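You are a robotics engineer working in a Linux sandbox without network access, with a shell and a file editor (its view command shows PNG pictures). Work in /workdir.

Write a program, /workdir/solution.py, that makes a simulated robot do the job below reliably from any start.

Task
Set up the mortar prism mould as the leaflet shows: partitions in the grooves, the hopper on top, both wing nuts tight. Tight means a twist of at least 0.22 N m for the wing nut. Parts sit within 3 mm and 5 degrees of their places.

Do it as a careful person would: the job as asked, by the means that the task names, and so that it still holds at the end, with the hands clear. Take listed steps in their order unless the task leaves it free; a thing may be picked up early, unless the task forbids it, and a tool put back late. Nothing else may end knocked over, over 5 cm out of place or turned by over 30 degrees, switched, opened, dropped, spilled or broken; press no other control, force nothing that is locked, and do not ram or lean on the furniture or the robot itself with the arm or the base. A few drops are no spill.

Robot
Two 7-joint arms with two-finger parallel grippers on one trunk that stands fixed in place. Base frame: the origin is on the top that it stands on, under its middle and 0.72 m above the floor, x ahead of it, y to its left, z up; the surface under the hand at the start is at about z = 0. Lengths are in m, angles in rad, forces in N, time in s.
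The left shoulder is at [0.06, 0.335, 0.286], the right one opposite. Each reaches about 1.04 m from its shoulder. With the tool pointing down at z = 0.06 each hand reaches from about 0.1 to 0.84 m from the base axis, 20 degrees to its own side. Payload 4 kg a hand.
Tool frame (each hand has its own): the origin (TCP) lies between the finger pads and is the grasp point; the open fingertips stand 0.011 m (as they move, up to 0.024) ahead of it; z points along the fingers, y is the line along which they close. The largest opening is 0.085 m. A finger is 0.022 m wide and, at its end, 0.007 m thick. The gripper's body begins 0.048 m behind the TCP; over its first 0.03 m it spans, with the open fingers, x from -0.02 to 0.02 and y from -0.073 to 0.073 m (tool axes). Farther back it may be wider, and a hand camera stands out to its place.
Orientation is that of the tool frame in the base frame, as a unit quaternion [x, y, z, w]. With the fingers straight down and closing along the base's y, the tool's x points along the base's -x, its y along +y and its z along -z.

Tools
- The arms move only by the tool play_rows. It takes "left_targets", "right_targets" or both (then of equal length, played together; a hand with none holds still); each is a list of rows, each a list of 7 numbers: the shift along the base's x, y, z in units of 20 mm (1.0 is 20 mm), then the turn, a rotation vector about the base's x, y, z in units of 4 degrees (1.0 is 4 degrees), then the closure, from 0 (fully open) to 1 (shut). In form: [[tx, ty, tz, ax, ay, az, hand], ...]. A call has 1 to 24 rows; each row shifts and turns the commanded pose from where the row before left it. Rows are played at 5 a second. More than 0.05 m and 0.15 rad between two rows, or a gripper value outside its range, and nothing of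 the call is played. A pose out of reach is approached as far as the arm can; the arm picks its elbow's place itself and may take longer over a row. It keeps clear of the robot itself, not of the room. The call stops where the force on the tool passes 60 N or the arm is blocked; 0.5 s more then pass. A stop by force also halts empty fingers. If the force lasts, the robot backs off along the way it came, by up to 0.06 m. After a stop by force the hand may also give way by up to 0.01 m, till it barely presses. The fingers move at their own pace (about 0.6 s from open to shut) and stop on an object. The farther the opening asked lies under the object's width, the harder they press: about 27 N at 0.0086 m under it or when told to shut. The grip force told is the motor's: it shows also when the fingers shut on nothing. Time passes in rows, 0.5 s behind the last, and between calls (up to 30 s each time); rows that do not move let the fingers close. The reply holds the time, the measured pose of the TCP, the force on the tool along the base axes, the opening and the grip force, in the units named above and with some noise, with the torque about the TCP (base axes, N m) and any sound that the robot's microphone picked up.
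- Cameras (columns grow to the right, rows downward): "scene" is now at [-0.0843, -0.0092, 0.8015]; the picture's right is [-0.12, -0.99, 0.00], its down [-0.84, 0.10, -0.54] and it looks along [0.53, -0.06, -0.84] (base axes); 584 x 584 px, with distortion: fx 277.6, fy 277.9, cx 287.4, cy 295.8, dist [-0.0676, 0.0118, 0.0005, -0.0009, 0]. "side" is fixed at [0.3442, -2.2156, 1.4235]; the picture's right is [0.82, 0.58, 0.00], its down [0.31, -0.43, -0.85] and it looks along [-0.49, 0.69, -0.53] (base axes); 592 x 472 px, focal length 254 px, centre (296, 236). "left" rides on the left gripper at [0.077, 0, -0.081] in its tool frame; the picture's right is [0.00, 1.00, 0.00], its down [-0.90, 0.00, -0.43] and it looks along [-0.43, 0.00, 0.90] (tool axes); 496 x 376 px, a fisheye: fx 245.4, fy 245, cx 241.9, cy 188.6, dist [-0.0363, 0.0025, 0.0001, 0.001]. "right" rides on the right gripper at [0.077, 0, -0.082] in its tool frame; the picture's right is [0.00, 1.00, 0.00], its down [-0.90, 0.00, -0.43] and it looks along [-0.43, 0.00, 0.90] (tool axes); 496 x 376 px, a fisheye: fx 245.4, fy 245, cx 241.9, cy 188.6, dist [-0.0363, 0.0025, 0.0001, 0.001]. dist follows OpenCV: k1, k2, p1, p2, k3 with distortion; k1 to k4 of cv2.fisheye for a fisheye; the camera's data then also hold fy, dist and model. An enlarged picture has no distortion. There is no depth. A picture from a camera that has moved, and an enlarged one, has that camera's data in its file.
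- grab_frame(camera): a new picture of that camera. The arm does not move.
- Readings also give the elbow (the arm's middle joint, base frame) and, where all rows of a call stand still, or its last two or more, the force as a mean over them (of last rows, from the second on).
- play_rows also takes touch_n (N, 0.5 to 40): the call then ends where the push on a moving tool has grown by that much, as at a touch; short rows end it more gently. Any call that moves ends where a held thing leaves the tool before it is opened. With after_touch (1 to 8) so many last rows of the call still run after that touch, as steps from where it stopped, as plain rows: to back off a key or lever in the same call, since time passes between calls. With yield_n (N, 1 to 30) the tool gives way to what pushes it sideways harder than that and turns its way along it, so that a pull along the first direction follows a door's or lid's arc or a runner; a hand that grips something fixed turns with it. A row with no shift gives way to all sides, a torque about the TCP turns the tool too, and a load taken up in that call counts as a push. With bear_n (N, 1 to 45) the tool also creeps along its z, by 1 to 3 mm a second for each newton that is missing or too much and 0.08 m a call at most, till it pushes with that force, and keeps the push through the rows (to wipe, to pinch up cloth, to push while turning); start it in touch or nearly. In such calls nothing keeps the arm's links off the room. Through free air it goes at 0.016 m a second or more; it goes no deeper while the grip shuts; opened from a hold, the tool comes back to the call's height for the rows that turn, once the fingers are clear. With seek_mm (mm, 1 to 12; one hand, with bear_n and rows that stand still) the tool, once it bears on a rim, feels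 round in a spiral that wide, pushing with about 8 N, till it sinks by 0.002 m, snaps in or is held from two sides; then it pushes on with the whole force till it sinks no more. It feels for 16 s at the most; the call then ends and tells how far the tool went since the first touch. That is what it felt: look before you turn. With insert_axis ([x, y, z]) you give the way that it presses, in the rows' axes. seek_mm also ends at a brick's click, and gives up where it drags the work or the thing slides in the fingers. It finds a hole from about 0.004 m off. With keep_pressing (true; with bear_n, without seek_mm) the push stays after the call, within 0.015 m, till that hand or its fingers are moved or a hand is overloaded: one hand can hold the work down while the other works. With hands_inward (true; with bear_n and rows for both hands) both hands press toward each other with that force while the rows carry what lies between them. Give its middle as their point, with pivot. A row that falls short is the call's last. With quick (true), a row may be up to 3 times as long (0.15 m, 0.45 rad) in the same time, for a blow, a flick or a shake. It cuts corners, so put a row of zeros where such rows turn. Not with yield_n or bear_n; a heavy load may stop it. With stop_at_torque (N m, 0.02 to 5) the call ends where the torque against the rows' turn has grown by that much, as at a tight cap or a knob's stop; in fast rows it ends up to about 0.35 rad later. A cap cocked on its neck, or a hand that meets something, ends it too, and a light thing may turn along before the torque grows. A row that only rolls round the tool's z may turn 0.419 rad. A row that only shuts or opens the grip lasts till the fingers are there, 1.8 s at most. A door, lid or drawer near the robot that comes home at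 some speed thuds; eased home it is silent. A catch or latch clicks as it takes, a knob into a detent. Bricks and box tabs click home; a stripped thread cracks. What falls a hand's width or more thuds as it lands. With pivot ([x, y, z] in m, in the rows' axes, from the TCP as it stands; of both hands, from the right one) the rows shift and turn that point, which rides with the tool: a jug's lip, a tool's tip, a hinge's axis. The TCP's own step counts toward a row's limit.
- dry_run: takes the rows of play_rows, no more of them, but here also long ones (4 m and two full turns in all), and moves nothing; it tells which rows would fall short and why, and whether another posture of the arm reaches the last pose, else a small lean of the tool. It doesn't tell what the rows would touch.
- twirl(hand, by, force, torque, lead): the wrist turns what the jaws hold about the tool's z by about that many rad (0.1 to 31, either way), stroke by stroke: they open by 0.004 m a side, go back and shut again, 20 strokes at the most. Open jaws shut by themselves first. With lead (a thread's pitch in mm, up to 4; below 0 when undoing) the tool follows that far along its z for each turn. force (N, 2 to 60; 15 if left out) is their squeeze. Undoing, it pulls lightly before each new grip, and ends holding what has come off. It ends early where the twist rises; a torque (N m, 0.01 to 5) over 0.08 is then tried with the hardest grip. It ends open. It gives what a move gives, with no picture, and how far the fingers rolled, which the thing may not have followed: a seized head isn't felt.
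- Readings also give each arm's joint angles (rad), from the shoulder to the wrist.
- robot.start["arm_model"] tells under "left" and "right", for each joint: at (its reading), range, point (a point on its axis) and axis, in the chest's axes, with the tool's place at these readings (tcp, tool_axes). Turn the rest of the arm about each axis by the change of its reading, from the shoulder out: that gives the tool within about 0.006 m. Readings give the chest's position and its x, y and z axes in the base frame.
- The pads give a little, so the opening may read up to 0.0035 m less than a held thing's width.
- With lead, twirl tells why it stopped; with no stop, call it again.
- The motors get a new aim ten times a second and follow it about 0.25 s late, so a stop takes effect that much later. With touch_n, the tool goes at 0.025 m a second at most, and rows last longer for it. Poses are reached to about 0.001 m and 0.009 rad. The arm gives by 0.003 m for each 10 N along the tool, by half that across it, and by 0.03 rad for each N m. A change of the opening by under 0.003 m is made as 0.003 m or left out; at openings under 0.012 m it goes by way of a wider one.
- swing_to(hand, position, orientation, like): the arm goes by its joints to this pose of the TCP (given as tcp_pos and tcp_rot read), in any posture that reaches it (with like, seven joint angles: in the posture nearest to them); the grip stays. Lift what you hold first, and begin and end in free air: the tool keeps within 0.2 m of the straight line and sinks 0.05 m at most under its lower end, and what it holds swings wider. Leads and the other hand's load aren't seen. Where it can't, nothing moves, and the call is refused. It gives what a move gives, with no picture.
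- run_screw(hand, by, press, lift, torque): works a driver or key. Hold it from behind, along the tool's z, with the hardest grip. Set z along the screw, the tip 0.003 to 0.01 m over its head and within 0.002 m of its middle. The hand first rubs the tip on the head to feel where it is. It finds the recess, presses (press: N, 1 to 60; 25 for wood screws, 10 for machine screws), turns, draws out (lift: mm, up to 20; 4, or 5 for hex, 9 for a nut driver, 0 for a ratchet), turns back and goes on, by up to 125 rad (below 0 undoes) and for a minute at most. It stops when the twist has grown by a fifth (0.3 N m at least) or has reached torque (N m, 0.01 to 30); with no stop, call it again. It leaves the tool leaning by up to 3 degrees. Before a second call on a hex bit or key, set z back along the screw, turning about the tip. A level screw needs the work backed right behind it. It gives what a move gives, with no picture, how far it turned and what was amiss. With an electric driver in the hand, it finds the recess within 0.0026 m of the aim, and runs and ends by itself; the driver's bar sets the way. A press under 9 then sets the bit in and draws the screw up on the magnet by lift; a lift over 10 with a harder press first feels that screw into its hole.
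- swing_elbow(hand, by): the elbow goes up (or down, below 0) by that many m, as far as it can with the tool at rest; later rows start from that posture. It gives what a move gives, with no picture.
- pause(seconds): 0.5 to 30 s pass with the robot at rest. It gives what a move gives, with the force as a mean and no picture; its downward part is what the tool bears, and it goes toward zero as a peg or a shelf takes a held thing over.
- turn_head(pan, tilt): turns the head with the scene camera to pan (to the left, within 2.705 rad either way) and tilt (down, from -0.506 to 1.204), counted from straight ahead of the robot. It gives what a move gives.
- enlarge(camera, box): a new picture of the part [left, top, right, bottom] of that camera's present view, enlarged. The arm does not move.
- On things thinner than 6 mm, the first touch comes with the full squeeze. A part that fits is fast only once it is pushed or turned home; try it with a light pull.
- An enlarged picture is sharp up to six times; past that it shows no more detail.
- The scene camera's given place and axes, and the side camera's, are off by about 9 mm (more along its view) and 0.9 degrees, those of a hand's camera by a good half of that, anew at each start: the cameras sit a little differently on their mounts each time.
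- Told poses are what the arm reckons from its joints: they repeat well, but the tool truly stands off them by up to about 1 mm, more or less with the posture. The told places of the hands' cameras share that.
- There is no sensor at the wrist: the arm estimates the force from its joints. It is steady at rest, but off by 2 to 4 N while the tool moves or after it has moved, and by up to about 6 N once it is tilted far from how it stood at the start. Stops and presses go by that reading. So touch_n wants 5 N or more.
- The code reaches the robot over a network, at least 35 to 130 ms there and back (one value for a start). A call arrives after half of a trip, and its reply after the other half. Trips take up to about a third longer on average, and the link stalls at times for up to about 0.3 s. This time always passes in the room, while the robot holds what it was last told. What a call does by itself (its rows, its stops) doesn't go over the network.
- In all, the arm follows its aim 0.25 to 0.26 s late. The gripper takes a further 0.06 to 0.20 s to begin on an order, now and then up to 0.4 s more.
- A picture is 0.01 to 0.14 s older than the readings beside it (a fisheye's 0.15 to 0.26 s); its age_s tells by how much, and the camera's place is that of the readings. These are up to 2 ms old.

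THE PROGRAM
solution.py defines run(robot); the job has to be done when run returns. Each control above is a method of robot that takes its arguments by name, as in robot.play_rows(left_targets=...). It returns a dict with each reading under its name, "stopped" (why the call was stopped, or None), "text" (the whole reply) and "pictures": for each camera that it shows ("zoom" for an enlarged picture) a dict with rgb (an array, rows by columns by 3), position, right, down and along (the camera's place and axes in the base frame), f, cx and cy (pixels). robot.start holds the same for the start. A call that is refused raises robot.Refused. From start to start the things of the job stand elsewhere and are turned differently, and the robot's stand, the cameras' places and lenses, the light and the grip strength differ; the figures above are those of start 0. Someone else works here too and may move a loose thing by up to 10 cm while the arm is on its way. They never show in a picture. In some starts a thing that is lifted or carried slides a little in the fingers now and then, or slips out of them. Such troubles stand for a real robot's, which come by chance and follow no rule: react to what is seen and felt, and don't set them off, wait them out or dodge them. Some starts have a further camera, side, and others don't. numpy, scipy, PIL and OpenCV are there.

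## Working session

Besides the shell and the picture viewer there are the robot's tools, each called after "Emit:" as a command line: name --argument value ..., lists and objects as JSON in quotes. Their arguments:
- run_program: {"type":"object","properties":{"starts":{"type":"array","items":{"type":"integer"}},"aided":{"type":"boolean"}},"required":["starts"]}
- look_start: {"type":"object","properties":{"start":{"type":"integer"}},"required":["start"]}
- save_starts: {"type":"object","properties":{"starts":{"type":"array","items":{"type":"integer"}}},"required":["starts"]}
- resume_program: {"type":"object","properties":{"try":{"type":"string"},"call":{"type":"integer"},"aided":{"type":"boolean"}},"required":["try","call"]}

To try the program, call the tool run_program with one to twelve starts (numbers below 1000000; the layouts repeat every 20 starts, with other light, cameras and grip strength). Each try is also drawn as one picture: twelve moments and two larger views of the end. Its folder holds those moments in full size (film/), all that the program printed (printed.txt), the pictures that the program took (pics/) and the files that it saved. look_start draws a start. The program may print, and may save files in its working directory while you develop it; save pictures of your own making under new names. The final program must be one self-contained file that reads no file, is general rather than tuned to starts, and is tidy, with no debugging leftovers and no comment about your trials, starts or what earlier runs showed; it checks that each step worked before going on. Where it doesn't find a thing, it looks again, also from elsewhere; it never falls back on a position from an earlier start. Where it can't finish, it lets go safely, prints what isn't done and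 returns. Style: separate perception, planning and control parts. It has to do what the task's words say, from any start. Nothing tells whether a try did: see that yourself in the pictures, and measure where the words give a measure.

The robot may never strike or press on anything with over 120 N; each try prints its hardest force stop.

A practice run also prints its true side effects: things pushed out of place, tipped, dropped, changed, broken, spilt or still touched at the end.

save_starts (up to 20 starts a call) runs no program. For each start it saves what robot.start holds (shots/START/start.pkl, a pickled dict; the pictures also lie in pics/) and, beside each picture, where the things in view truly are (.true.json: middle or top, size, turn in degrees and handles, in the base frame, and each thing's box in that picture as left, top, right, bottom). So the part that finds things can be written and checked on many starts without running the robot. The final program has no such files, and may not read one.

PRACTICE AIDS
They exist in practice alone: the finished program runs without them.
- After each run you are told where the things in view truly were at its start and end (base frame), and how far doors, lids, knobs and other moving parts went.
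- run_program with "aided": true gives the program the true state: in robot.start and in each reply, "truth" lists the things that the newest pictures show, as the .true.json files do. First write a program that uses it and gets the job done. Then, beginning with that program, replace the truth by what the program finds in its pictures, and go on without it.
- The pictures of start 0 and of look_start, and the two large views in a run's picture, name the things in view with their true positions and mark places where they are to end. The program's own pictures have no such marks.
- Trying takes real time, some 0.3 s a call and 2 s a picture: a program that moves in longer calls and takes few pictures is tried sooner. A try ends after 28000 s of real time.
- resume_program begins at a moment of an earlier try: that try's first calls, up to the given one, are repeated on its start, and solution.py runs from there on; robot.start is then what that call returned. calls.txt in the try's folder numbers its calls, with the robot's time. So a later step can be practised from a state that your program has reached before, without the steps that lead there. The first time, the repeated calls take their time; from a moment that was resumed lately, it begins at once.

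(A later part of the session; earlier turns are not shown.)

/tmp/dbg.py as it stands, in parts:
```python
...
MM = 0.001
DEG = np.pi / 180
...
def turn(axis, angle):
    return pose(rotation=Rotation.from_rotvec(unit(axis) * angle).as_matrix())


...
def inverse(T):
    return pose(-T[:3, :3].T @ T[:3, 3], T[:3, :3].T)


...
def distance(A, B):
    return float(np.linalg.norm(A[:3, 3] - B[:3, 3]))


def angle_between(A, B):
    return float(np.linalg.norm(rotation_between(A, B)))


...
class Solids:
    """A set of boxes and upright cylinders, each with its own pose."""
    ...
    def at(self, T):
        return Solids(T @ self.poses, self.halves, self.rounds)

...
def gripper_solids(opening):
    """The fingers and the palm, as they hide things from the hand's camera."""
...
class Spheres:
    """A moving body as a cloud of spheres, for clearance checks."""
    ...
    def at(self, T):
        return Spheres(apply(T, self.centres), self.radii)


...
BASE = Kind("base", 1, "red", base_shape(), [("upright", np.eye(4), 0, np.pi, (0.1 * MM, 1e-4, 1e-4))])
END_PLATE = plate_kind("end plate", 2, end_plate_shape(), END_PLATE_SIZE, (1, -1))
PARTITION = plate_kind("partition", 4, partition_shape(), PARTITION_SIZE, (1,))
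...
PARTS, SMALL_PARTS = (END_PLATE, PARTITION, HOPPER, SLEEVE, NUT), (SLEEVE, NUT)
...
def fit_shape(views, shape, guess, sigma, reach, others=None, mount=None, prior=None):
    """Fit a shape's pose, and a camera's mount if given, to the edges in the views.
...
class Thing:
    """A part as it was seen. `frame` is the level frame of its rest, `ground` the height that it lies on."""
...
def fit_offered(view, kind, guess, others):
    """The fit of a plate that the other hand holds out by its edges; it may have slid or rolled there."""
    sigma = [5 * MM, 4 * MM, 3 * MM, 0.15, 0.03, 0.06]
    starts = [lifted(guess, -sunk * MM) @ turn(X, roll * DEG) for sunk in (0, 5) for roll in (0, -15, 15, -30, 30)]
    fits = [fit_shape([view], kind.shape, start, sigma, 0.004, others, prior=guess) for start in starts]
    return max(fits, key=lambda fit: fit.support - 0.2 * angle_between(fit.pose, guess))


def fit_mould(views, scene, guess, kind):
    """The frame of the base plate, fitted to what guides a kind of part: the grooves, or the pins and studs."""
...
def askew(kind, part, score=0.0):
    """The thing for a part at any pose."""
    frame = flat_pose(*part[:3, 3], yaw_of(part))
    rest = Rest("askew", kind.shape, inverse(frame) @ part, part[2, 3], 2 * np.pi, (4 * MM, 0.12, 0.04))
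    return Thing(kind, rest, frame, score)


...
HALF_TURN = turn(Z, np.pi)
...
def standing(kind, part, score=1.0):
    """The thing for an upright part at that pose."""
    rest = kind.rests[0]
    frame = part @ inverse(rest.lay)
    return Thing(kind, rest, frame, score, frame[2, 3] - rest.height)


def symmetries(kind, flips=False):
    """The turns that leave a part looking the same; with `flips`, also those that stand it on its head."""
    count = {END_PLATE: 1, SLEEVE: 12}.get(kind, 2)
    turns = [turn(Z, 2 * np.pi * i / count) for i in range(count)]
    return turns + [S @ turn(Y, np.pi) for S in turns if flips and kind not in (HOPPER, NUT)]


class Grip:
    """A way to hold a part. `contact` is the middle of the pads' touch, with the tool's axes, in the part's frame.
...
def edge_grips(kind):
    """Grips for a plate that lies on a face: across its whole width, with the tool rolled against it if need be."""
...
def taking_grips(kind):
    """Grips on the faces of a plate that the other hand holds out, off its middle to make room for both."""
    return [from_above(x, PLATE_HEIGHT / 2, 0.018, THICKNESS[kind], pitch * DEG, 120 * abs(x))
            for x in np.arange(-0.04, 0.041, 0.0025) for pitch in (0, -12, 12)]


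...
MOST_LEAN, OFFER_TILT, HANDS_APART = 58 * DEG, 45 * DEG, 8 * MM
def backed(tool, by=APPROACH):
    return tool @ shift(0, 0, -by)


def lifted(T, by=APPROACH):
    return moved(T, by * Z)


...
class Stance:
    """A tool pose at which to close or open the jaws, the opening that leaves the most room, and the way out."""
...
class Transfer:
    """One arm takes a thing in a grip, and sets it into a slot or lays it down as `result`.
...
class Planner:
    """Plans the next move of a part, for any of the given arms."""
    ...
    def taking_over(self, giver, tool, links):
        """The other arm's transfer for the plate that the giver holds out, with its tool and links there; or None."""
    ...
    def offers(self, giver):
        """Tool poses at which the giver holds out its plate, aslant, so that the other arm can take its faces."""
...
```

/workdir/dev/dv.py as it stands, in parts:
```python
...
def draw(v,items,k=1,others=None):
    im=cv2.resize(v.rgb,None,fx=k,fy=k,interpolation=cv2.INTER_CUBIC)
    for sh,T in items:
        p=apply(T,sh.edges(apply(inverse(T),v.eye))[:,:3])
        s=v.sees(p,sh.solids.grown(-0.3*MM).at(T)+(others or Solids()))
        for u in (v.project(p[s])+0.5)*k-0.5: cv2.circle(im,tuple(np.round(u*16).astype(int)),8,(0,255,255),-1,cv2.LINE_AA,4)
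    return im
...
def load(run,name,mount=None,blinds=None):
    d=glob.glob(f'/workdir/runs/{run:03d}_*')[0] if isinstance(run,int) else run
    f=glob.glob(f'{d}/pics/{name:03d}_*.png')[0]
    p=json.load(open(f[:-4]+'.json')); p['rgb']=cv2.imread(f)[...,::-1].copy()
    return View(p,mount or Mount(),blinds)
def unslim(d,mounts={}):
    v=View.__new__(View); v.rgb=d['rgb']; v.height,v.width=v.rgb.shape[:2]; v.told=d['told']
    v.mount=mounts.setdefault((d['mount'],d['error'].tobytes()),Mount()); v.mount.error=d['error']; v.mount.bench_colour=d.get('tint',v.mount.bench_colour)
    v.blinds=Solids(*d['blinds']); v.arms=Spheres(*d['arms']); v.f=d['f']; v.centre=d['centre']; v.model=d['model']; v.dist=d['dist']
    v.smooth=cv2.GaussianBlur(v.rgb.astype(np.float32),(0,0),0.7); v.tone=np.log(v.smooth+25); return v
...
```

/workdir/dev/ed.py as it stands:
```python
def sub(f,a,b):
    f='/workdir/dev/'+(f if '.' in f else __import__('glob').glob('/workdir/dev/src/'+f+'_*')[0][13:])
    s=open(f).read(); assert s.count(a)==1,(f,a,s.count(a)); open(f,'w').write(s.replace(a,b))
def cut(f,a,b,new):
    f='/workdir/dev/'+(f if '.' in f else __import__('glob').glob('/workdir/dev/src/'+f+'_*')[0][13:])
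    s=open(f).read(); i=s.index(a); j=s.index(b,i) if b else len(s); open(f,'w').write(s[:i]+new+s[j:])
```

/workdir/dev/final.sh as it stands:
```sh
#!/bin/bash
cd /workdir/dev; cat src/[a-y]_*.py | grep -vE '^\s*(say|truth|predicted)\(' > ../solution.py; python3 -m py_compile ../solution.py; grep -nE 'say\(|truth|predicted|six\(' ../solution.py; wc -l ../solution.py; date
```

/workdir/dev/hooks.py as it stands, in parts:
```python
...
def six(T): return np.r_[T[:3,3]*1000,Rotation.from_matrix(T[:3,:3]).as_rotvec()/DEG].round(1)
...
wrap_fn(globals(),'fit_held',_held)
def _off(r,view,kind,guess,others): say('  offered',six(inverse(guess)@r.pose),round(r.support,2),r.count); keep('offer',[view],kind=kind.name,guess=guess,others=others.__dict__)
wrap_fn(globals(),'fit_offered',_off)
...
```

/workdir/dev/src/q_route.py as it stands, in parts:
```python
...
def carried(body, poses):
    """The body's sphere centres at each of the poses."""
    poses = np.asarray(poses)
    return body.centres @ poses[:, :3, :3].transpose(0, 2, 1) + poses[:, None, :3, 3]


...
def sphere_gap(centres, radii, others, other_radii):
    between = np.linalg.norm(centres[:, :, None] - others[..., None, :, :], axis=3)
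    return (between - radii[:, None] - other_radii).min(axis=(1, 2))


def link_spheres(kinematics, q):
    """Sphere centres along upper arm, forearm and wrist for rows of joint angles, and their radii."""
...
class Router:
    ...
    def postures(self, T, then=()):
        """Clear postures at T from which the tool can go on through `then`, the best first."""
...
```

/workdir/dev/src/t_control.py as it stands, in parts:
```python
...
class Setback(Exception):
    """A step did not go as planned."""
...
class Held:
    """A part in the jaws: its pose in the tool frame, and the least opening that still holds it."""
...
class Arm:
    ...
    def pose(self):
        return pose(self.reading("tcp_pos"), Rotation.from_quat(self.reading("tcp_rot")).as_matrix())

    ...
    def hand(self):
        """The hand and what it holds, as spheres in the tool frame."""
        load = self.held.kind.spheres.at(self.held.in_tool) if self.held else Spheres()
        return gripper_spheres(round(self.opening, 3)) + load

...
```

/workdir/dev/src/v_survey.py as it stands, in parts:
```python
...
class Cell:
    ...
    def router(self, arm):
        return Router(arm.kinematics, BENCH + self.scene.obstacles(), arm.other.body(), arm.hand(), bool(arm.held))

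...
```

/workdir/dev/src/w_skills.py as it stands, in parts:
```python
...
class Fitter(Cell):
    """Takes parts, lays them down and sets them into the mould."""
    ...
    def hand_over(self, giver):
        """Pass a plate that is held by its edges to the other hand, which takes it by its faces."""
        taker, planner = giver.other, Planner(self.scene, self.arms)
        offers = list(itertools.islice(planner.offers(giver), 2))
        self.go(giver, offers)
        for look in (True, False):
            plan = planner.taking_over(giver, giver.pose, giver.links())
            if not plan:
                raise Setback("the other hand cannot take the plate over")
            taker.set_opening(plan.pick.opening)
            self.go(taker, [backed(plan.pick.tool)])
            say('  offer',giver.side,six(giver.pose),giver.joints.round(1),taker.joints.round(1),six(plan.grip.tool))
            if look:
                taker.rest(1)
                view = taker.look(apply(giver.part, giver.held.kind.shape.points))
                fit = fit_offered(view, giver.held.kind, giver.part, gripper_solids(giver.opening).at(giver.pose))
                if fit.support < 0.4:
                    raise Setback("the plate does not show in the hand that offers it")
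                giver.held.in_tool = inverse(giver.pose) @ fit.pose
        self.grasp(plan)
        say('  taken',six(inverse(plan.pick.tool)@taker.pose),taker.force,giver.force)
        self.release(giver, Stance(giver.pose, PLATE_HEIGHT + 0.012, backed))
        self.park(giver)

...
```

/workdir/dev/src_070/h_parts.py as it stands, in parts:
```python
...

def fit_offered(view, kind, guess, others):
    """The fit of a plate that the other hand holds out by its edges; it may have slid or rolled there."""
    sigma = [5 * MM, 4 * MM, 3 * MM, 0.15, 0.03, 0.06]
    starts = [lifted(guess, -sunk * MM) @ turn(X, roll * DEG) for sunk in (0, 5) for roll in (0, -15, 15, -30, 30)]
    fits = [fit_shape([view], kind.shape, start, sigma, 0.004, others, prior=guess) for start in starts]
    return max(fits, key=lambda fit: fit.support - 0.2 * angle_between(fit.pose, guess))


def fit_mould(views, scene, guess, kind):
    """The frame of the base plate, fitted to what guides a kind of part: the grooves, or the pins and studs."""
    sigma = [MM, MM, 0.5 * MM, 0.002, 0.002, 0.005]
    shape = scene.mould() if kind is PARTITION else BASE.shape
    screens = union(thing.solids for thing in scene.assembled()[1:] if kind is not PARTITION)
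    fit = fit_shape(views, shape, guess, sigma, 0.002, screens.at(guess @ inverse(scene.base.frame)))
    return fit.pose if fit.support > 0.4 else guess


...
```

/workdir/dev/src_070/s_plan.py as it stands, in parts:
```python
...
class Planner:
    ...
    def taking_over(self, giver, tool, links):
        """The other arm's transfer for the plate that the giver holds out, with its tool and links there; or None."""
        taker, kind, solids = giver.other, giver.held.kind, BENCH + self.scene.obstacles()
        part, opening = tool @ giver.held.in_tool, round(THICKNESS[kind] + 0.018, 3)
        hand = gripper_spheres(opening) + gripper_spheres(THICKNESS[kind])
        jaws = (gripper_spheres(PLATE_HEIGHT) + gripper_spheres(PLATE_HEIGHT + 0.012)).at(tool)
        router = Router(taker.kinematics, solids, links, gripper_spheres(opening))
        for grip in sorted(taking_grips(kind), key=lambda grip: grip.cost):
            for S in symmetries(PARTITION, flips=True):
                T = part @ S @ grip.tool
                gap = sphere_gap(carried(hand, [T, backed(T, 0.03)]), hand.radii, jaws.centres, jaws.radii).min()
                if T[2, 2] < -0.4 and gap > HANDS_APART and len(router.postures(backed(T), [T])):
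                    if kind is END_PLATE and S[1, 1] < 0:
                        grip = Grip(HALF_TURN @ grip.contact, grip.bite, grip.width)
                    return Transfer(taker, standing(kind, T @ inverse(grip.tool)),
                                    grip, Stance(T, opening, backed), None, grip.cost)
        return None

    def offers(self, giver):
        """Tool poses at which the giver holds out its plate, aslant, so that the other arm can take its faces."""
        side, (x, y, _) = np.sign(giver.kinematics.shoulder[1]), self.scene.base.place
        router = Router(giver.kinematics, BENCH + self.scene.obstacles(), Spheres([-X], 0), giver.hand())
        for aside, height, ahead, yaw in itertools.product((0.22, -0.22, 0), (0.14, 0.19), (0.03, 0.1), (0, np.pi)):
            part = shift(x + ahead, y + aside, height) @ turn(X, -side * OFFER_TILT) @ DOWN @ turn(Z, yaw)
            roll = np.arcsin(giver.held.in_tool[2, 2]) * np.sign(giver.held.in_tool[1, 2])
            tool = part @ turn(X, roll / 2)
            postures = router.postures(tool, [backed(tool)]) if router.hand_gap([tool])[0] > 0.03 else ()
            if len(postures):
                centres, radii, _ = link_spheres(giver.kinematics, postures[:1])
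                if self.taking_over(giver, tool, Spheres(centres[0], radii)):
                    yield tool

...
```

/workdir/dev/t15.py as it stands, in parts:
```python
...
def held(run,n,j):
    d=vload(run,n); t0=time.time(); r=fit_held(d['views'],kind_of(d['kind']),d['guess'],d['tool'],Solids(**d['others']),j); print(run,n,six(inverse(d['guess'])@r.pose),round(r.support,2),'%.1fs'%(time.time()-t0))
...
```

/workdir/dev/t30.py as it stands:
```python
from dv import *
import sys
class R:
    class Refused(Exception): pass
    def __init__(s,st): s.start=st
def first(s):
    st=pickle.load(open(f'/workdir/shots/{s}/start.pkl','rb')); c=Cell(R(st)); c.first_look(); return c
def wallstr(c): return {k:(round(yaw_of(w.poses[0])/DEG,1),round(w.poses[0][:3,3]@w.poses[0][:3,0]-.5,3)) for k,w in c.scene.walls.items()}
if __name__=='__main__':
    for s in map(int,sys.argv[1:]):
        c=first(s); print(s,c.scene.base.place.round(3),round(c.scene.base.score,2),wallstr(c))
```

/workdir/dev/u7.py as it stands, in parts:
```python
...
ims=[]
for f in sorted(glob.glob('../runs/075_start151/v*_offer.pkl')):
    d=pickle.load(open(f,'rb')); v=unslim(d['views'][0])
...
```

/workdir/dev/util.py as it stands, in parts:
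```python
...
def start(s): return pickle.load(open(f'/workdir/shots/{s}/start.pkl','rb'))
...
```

View /tmp/o.png

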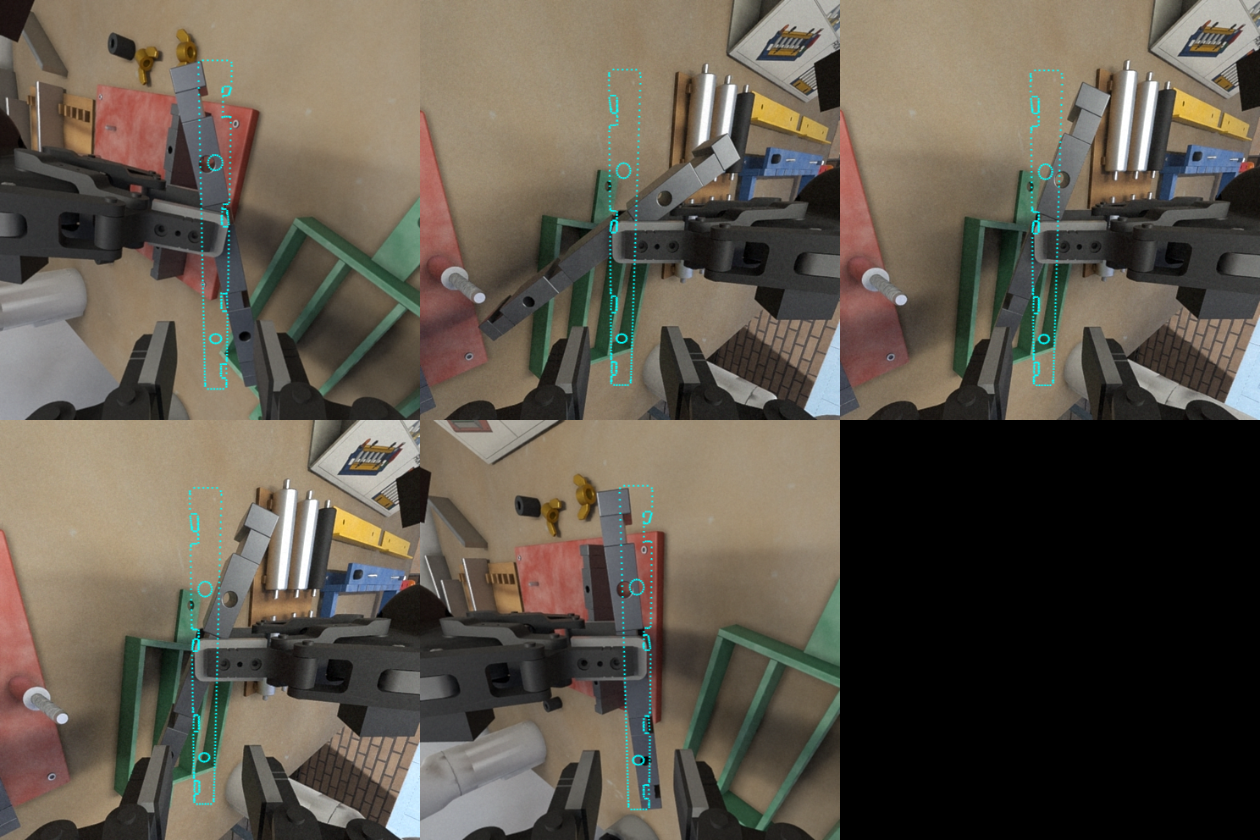

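```bash
cd /workdir/dev; export OMP_NUM_THREADS=1; cat > e3.py <<'E'
from ed import *
cut('h','def fit_offered(','def fit_mould(','''def fit_offered(view, kind, guess, pads, others):
    """The fit of a plate that the other hand holds out by its edges; it may have slid, rolled or swung there."""
    sigma, pivot = [5 * MM, 4 * MM, 3 * MM, 0.15, 0.03, 0.06], pose(pads[:3, 3])

    def best_fit(swings, rolls):
        priors = [guess @ pivot @ turn(Z, swing * DEG) @ inverse(pivot) for swing in swings]
        fits = [fit_shape([view], kind.shape, lifted(prior, -sunk * MM) @ turn(X, roll * DEG), sigma, 0.004, others,
                          prior=prior) for prior in priors for sunk in (0, 5) for roll in rolls]
        return max(fits, key=lambda fit: fit.support - 0.2 * angle_between(fit.pose, guess))

    fit = best_fit([0], (0, -15, 15, -30, 30))
    if fit.support > 0.75:
        return fit
    swung = best_fit(-np.sign(pads[0, 3] * pads[1, 2]) * np.arange(-6, 49, 6), [0])
    return max(fit, swung, key=lambda fit: fit.support)


''')
sub('w','''                fit = fit_offered(view, giver.held.kind, giver.part, gripper_solids(giver.opening).at(giver.pose))
''','''                fit = fit_offered(view, giver.held.kind, giver.part, giver.held.grip.contact,
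                                  gripper_solids(giver.opening).at(giver.pose))
''')
sub('hooks.py','def _off(r,view,kind,guess,others):','def _off(r,view,kind,guess,pads,others):')
E
python3 e3.py; cat > u8.py <<'E'
from dv import *
ims=[]
tools=[[ 362.4,-112.1,140.,134.8,-0.3,0.],[ 362.8,-112.1,140.7,-134.8,0,-.1],[362.7,-112.4,139.7,-134.9,.1,.1],[362.8,-112.1,139.8,-135.,.1,0],[360.5,-112.4,140.4,135.,-.1,0]]
for f,t in zip(sorted(glob.glob('../runs/075_start151/v*_offer.pkl')),tools):
    d=pickle.load(open(f,'rb')); v=unslim(d['views'][0]); t=np.array(t)
    T=pose(t[:3]/1e3,Rotation.from_rotvec(t[3:]*DEG).as_matrix())
    g=min(edge_grips(END_PLATE),key=lambda g:distance(d['guess']@g.tool,T)+.1*angle_between(d['guess']@g.tool,T))
    t0=time.time(); fit=fit_offered(v,END_PLATE,d['guess'],g.contact,Solids(**d['others']))
    print(six(g.contact),round(distance(d['guess']@g.tool,T),4),six(inverse(d['guess'])@fit.pose),round(fit.support,2),fit.count,round(time.time()-t0,1))
    ims.append(cv2.resize(draw(v,[(END_PLATE.shape,fit.pose)]),(420,420)))
cv2.imwrite('/tmp/o.png',np.vstack([np.hstack(ims[:3]),np.hstack(ims[3:]+[ims[0]*0])])[...,::-1])
E
python3 u8.py
```

```text
[-16.16  -0.73   0.    12.71 120.95 120.95] 0.0001 [-0.59  6.74  0.1  -0.32  0.26 12.34] 0.94 312 0.7
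[-16.    -0.75   0.     0.   127.28 127.28] 0.0002 [ 0.93  2.28 -0.8   0.11  0.82  8.52] 0.41 349 0.7
[-16.    -0.75   0.     0.   127.28 127.28] 0.0001 [ 0.51  8.82 -0.05  0.06 -0.15 20.66] 0.93 264 0.7
[-16.    -0.75   0.     0.   127.28 127.28] 0.0001 [ 1.3   5.5   0.01 -0.59  0.06 21.42] 0.96 259 0.7
[-16.    -0.75   0.     0.   127.28 127.28] 0.0001 [ 0.82 -0.62  0.24 -0.15  0.4   6.08] 0.98 332 0.7
```

View /tmp/o.png

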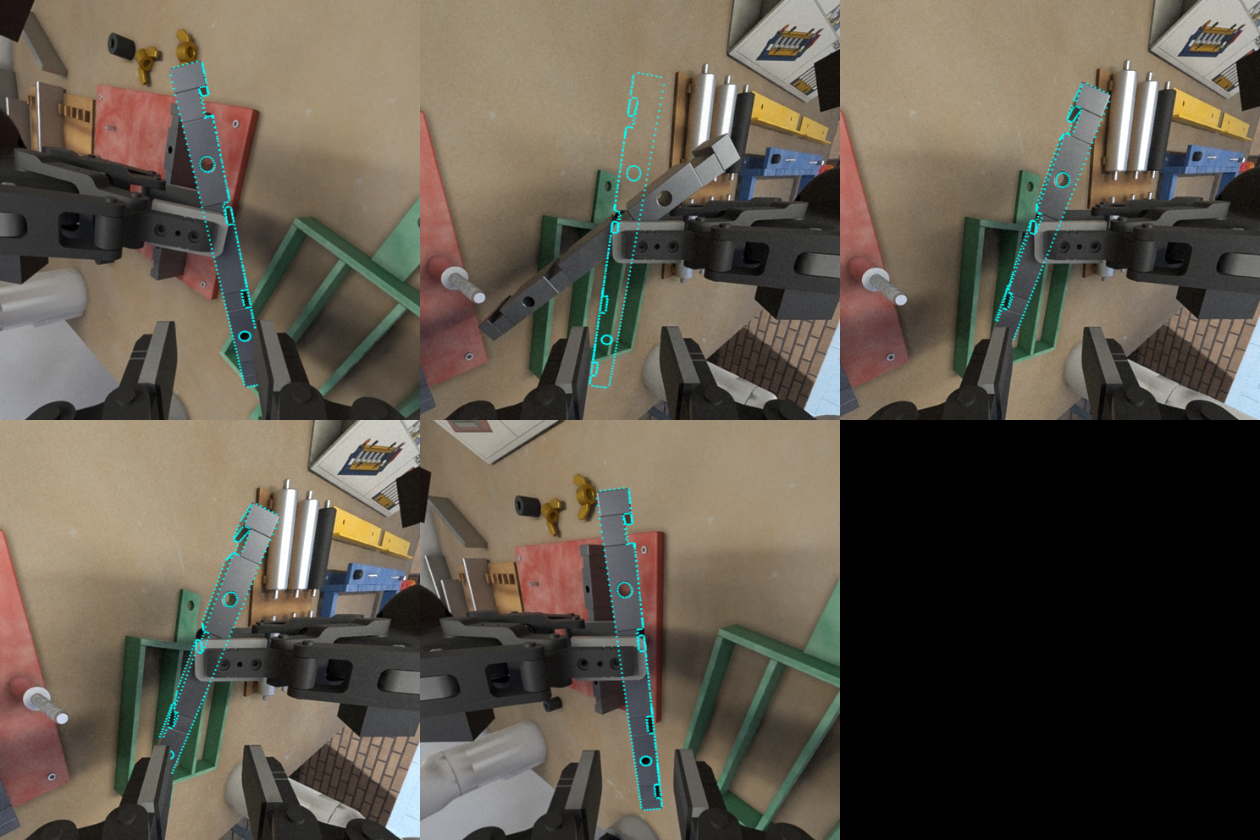

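```bash
cd /workdir/dev; export OMP_NUM_THREADS=1; python3 - <<'E'
from ed import *
sub('w','''                if fit.support < 0.4:
                    raise Setback("the plate does not show''','''                if fit.support < 0.55:
                    raise Setback("the plate does not show''')
E
cat > u9.py <<'E'
from t30 import *
import cProfile,pstats
st=pickle.load(open('/workdir/shots/11/start.pkl','rb'))
f=Fitter(R(st)); 
def fat_thing(a,b,*c): k=(BASE,*PARTS)[a]; return Thing(k,k.rests[b],*c) if b>=0 else askew(k,*c[:2])
def restore(f,path):
    d=pickle.load(open(path,'rb')); sc=f.scene
    sc.room=Solids(**d['room']); sc.base=fat_thing(*d['base']); sc.things=[fat_thing(*t) for t in d['things']]; sc.spots,sc.elbow_room=d['spots']
    for s,(seat,t) in zip(sc.slots,d['slots']): s.seat,s.thing=seat,t and fat_thing(*t)
    for a,(e,b,pb) in zip(f.arms,d['arms']): a.mount.error,a.base_frame,a.parked_body=e,b,Spheres(**pb)
restore(f,'../runs/075_start151/state0630.pkl'); f.scene.things=[t for t in f.scene.things if t.kind is not END_PLATE]
tools=[[ 362.4,-112.1,140.,134.8,-0.3,0.],[ 362.8,-112.1,140.7,-134.8,0,-.1],[362.7,-112.4,139.7,-134.9,.1,.1],[362.8,-112.1,139.8,-135.,.1,0],[360.5,-112.4,140.4,135.,-.1,0]]
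qs=[[0,.8,-.9,2.1,-.5,0,-.1],[0,.5,-.1,2.3,-1.2,.8,1.1],[-.8,.9,-1.2,2.3,.1,.3,-.3],[-.5,.6,-.6,2.3,-1.1,.5,.9],[0,.8,-.9,2.1,-1.3,0,.7]]
for p,t,q in zip(sorted(glob.glob('../runs/075_start151/v*_offer.pkl')),tools,qs):
    d=pickle.load(open(p,'rb')); v=unslim(d['views'][0]); t=np.array(t)
    T=pose(t[:3]/1e3,Rotation.from_rotvec(t[3:]*DEG).as_matrix())
    g=min(edge_grips(END_PLATE),key=lambda g:distance(d['guess']@g.tool,T)+.1*angle_between(d['guess']@g.tool,T))
    fit=fit_offered(v,END_PLATE,d['guess'],g.contact,Solids(**d['others']))
    giver=f.left if t[3]>0 else f.right
    giver.held=Held(END_PLATE,g,inverse(g.tool))
    t0=time.time(); of=list(itertools.islice(Planner(f.scene,f.arms).offers(giver),2)); t1=time.time()
    giver.held=Held(END_PLATE,g,inverse(T)@fit.pose)
    cs,r,_=link_spheres(giver.kinematics,np.array([q]))
    pl=Planner(f.scene,f.arms).taking_over(giver,T,Spheres(cs[0],r))
    print(giver.side,round(fit.support,2),pl and six(pl.grip.tool),round(t1-t0,1),round(time.time()-t1,1)); giver.held=None
E
python3 u9.py
```

```text
left 0.94 [ 15.    -0.    26.49   0.   180.     0.  ] 1.8 0.8
right 0.41 [-15.     0.    26.49 180.     0.     0.  ] 19.4 0.7
right 0.93 [-12.5    0.    26.49 180.     0.     0.  ] 20.6 0.6
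right 0.96 [-12.5    0.    26.49 180.     0.     0.  ] 20.1 0.5
left 0.98 [ 17.5   -0.    26.49   0.   180.     0.  ] 1.8 0.8
```

```bash
cd /workdir/dev; export OMP_NUM_THREADS=1; python3 - <<'E'
from ed import *
cut('s','''        for grip in sorted(taking_grips(kind), key=lambda grip: grip.cost):''','''    def offers(self, giver):''','''
        def has_room(T):
            spheres = carried(hand, [T, backed(T, 0.03)]), hand.radii
            return T[2, 2] < -0.4 and sphere_gap(*spheres, jaws.centres, jaws.radii).min() > HANDS_APART

        ways = ((grip, S) for grip in sorted(taking_grips(kind), key=lambda grip: grip.cost)
                for S in symmetries(PARTITION, flips=True) if has_room(part @ S @ grip.tool))
        for grip, S in itertools.islice(ways, 12):
            T = part @ S @ grip.tool
            if len(router.postures(backed(T), [T])):
                if kind is END_PLATE and S[1, 1] < 0:
                    grip = Grip(HALF_TURN @ grip.contact, grip.bite, grip.width)
                return Transfer(taker, standing(kind, T @ inverse(grip.tool)),
                                grip, Stance(T, opening, backed), None, grip.cost)
        return None

''')
E
python3 u9.py
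```

```text
left 0.94 [ 15.    -0.    26.49   0.   180.     0.  ] 1.0 0.4
right 0.41 [-15.     0.    26.49 180.     0.     0.  ] 6.3 0.4
right 0.93 [-12.5    0.    26.49 180.     0.     0.  ] 6.2 0.3
right 0.96 [-12.5    0.    26.49 180.     0.     0.  ] 5.7 0.3
left 0.98 [ 17.5   -0.    26.49   0.   180.     0.  ] 1.0 0.4
```

```bash
cd /workdir/dev; export OMP_NUM_THREADS=1; ./final.sh; cp -r src src_076; cp ../solution.py final_076.py; awk 'length>120' ../solution.py; python3 -m pyflakes ../solution.py 2>&1 | head; python3 - <<'E'
import re,ast
s=open('/workdir/solution.py').read()
names=set()
for n in ast.walk(ast.parse(s)):
    if isinstance(n,(ast.FunctionDef,ast.ClassDef)): names.add(n.name)
    if isinstance(n,ast.Name) and isinstance(n.ctx,ast.Store) and n.id.isupper(): names.add(n.id)
print([n for n in names if len(re.findall(r'\b'+n+r'\b',s))<2])
E
diff final_070.py ../solution.py | grep -c '^[<>]'; grep -n "STRETCH\|still_clear" ../solution.py
```

```text
3410 ../solution.py
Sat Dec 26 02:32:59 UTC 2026
python3.13: No module named pyflakes
['run']
106
1500:LONG_STRETCH, SHORT_STRETCH = 9, 3
1653:        trail = self.trace(q[None], poses[:LONG_STRETCH])[0][0]
1656:        return LONG_STRETCH if roomy and self.kinematics.margin(trail).min() > 0.3 else SHORT_STRETCH
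```

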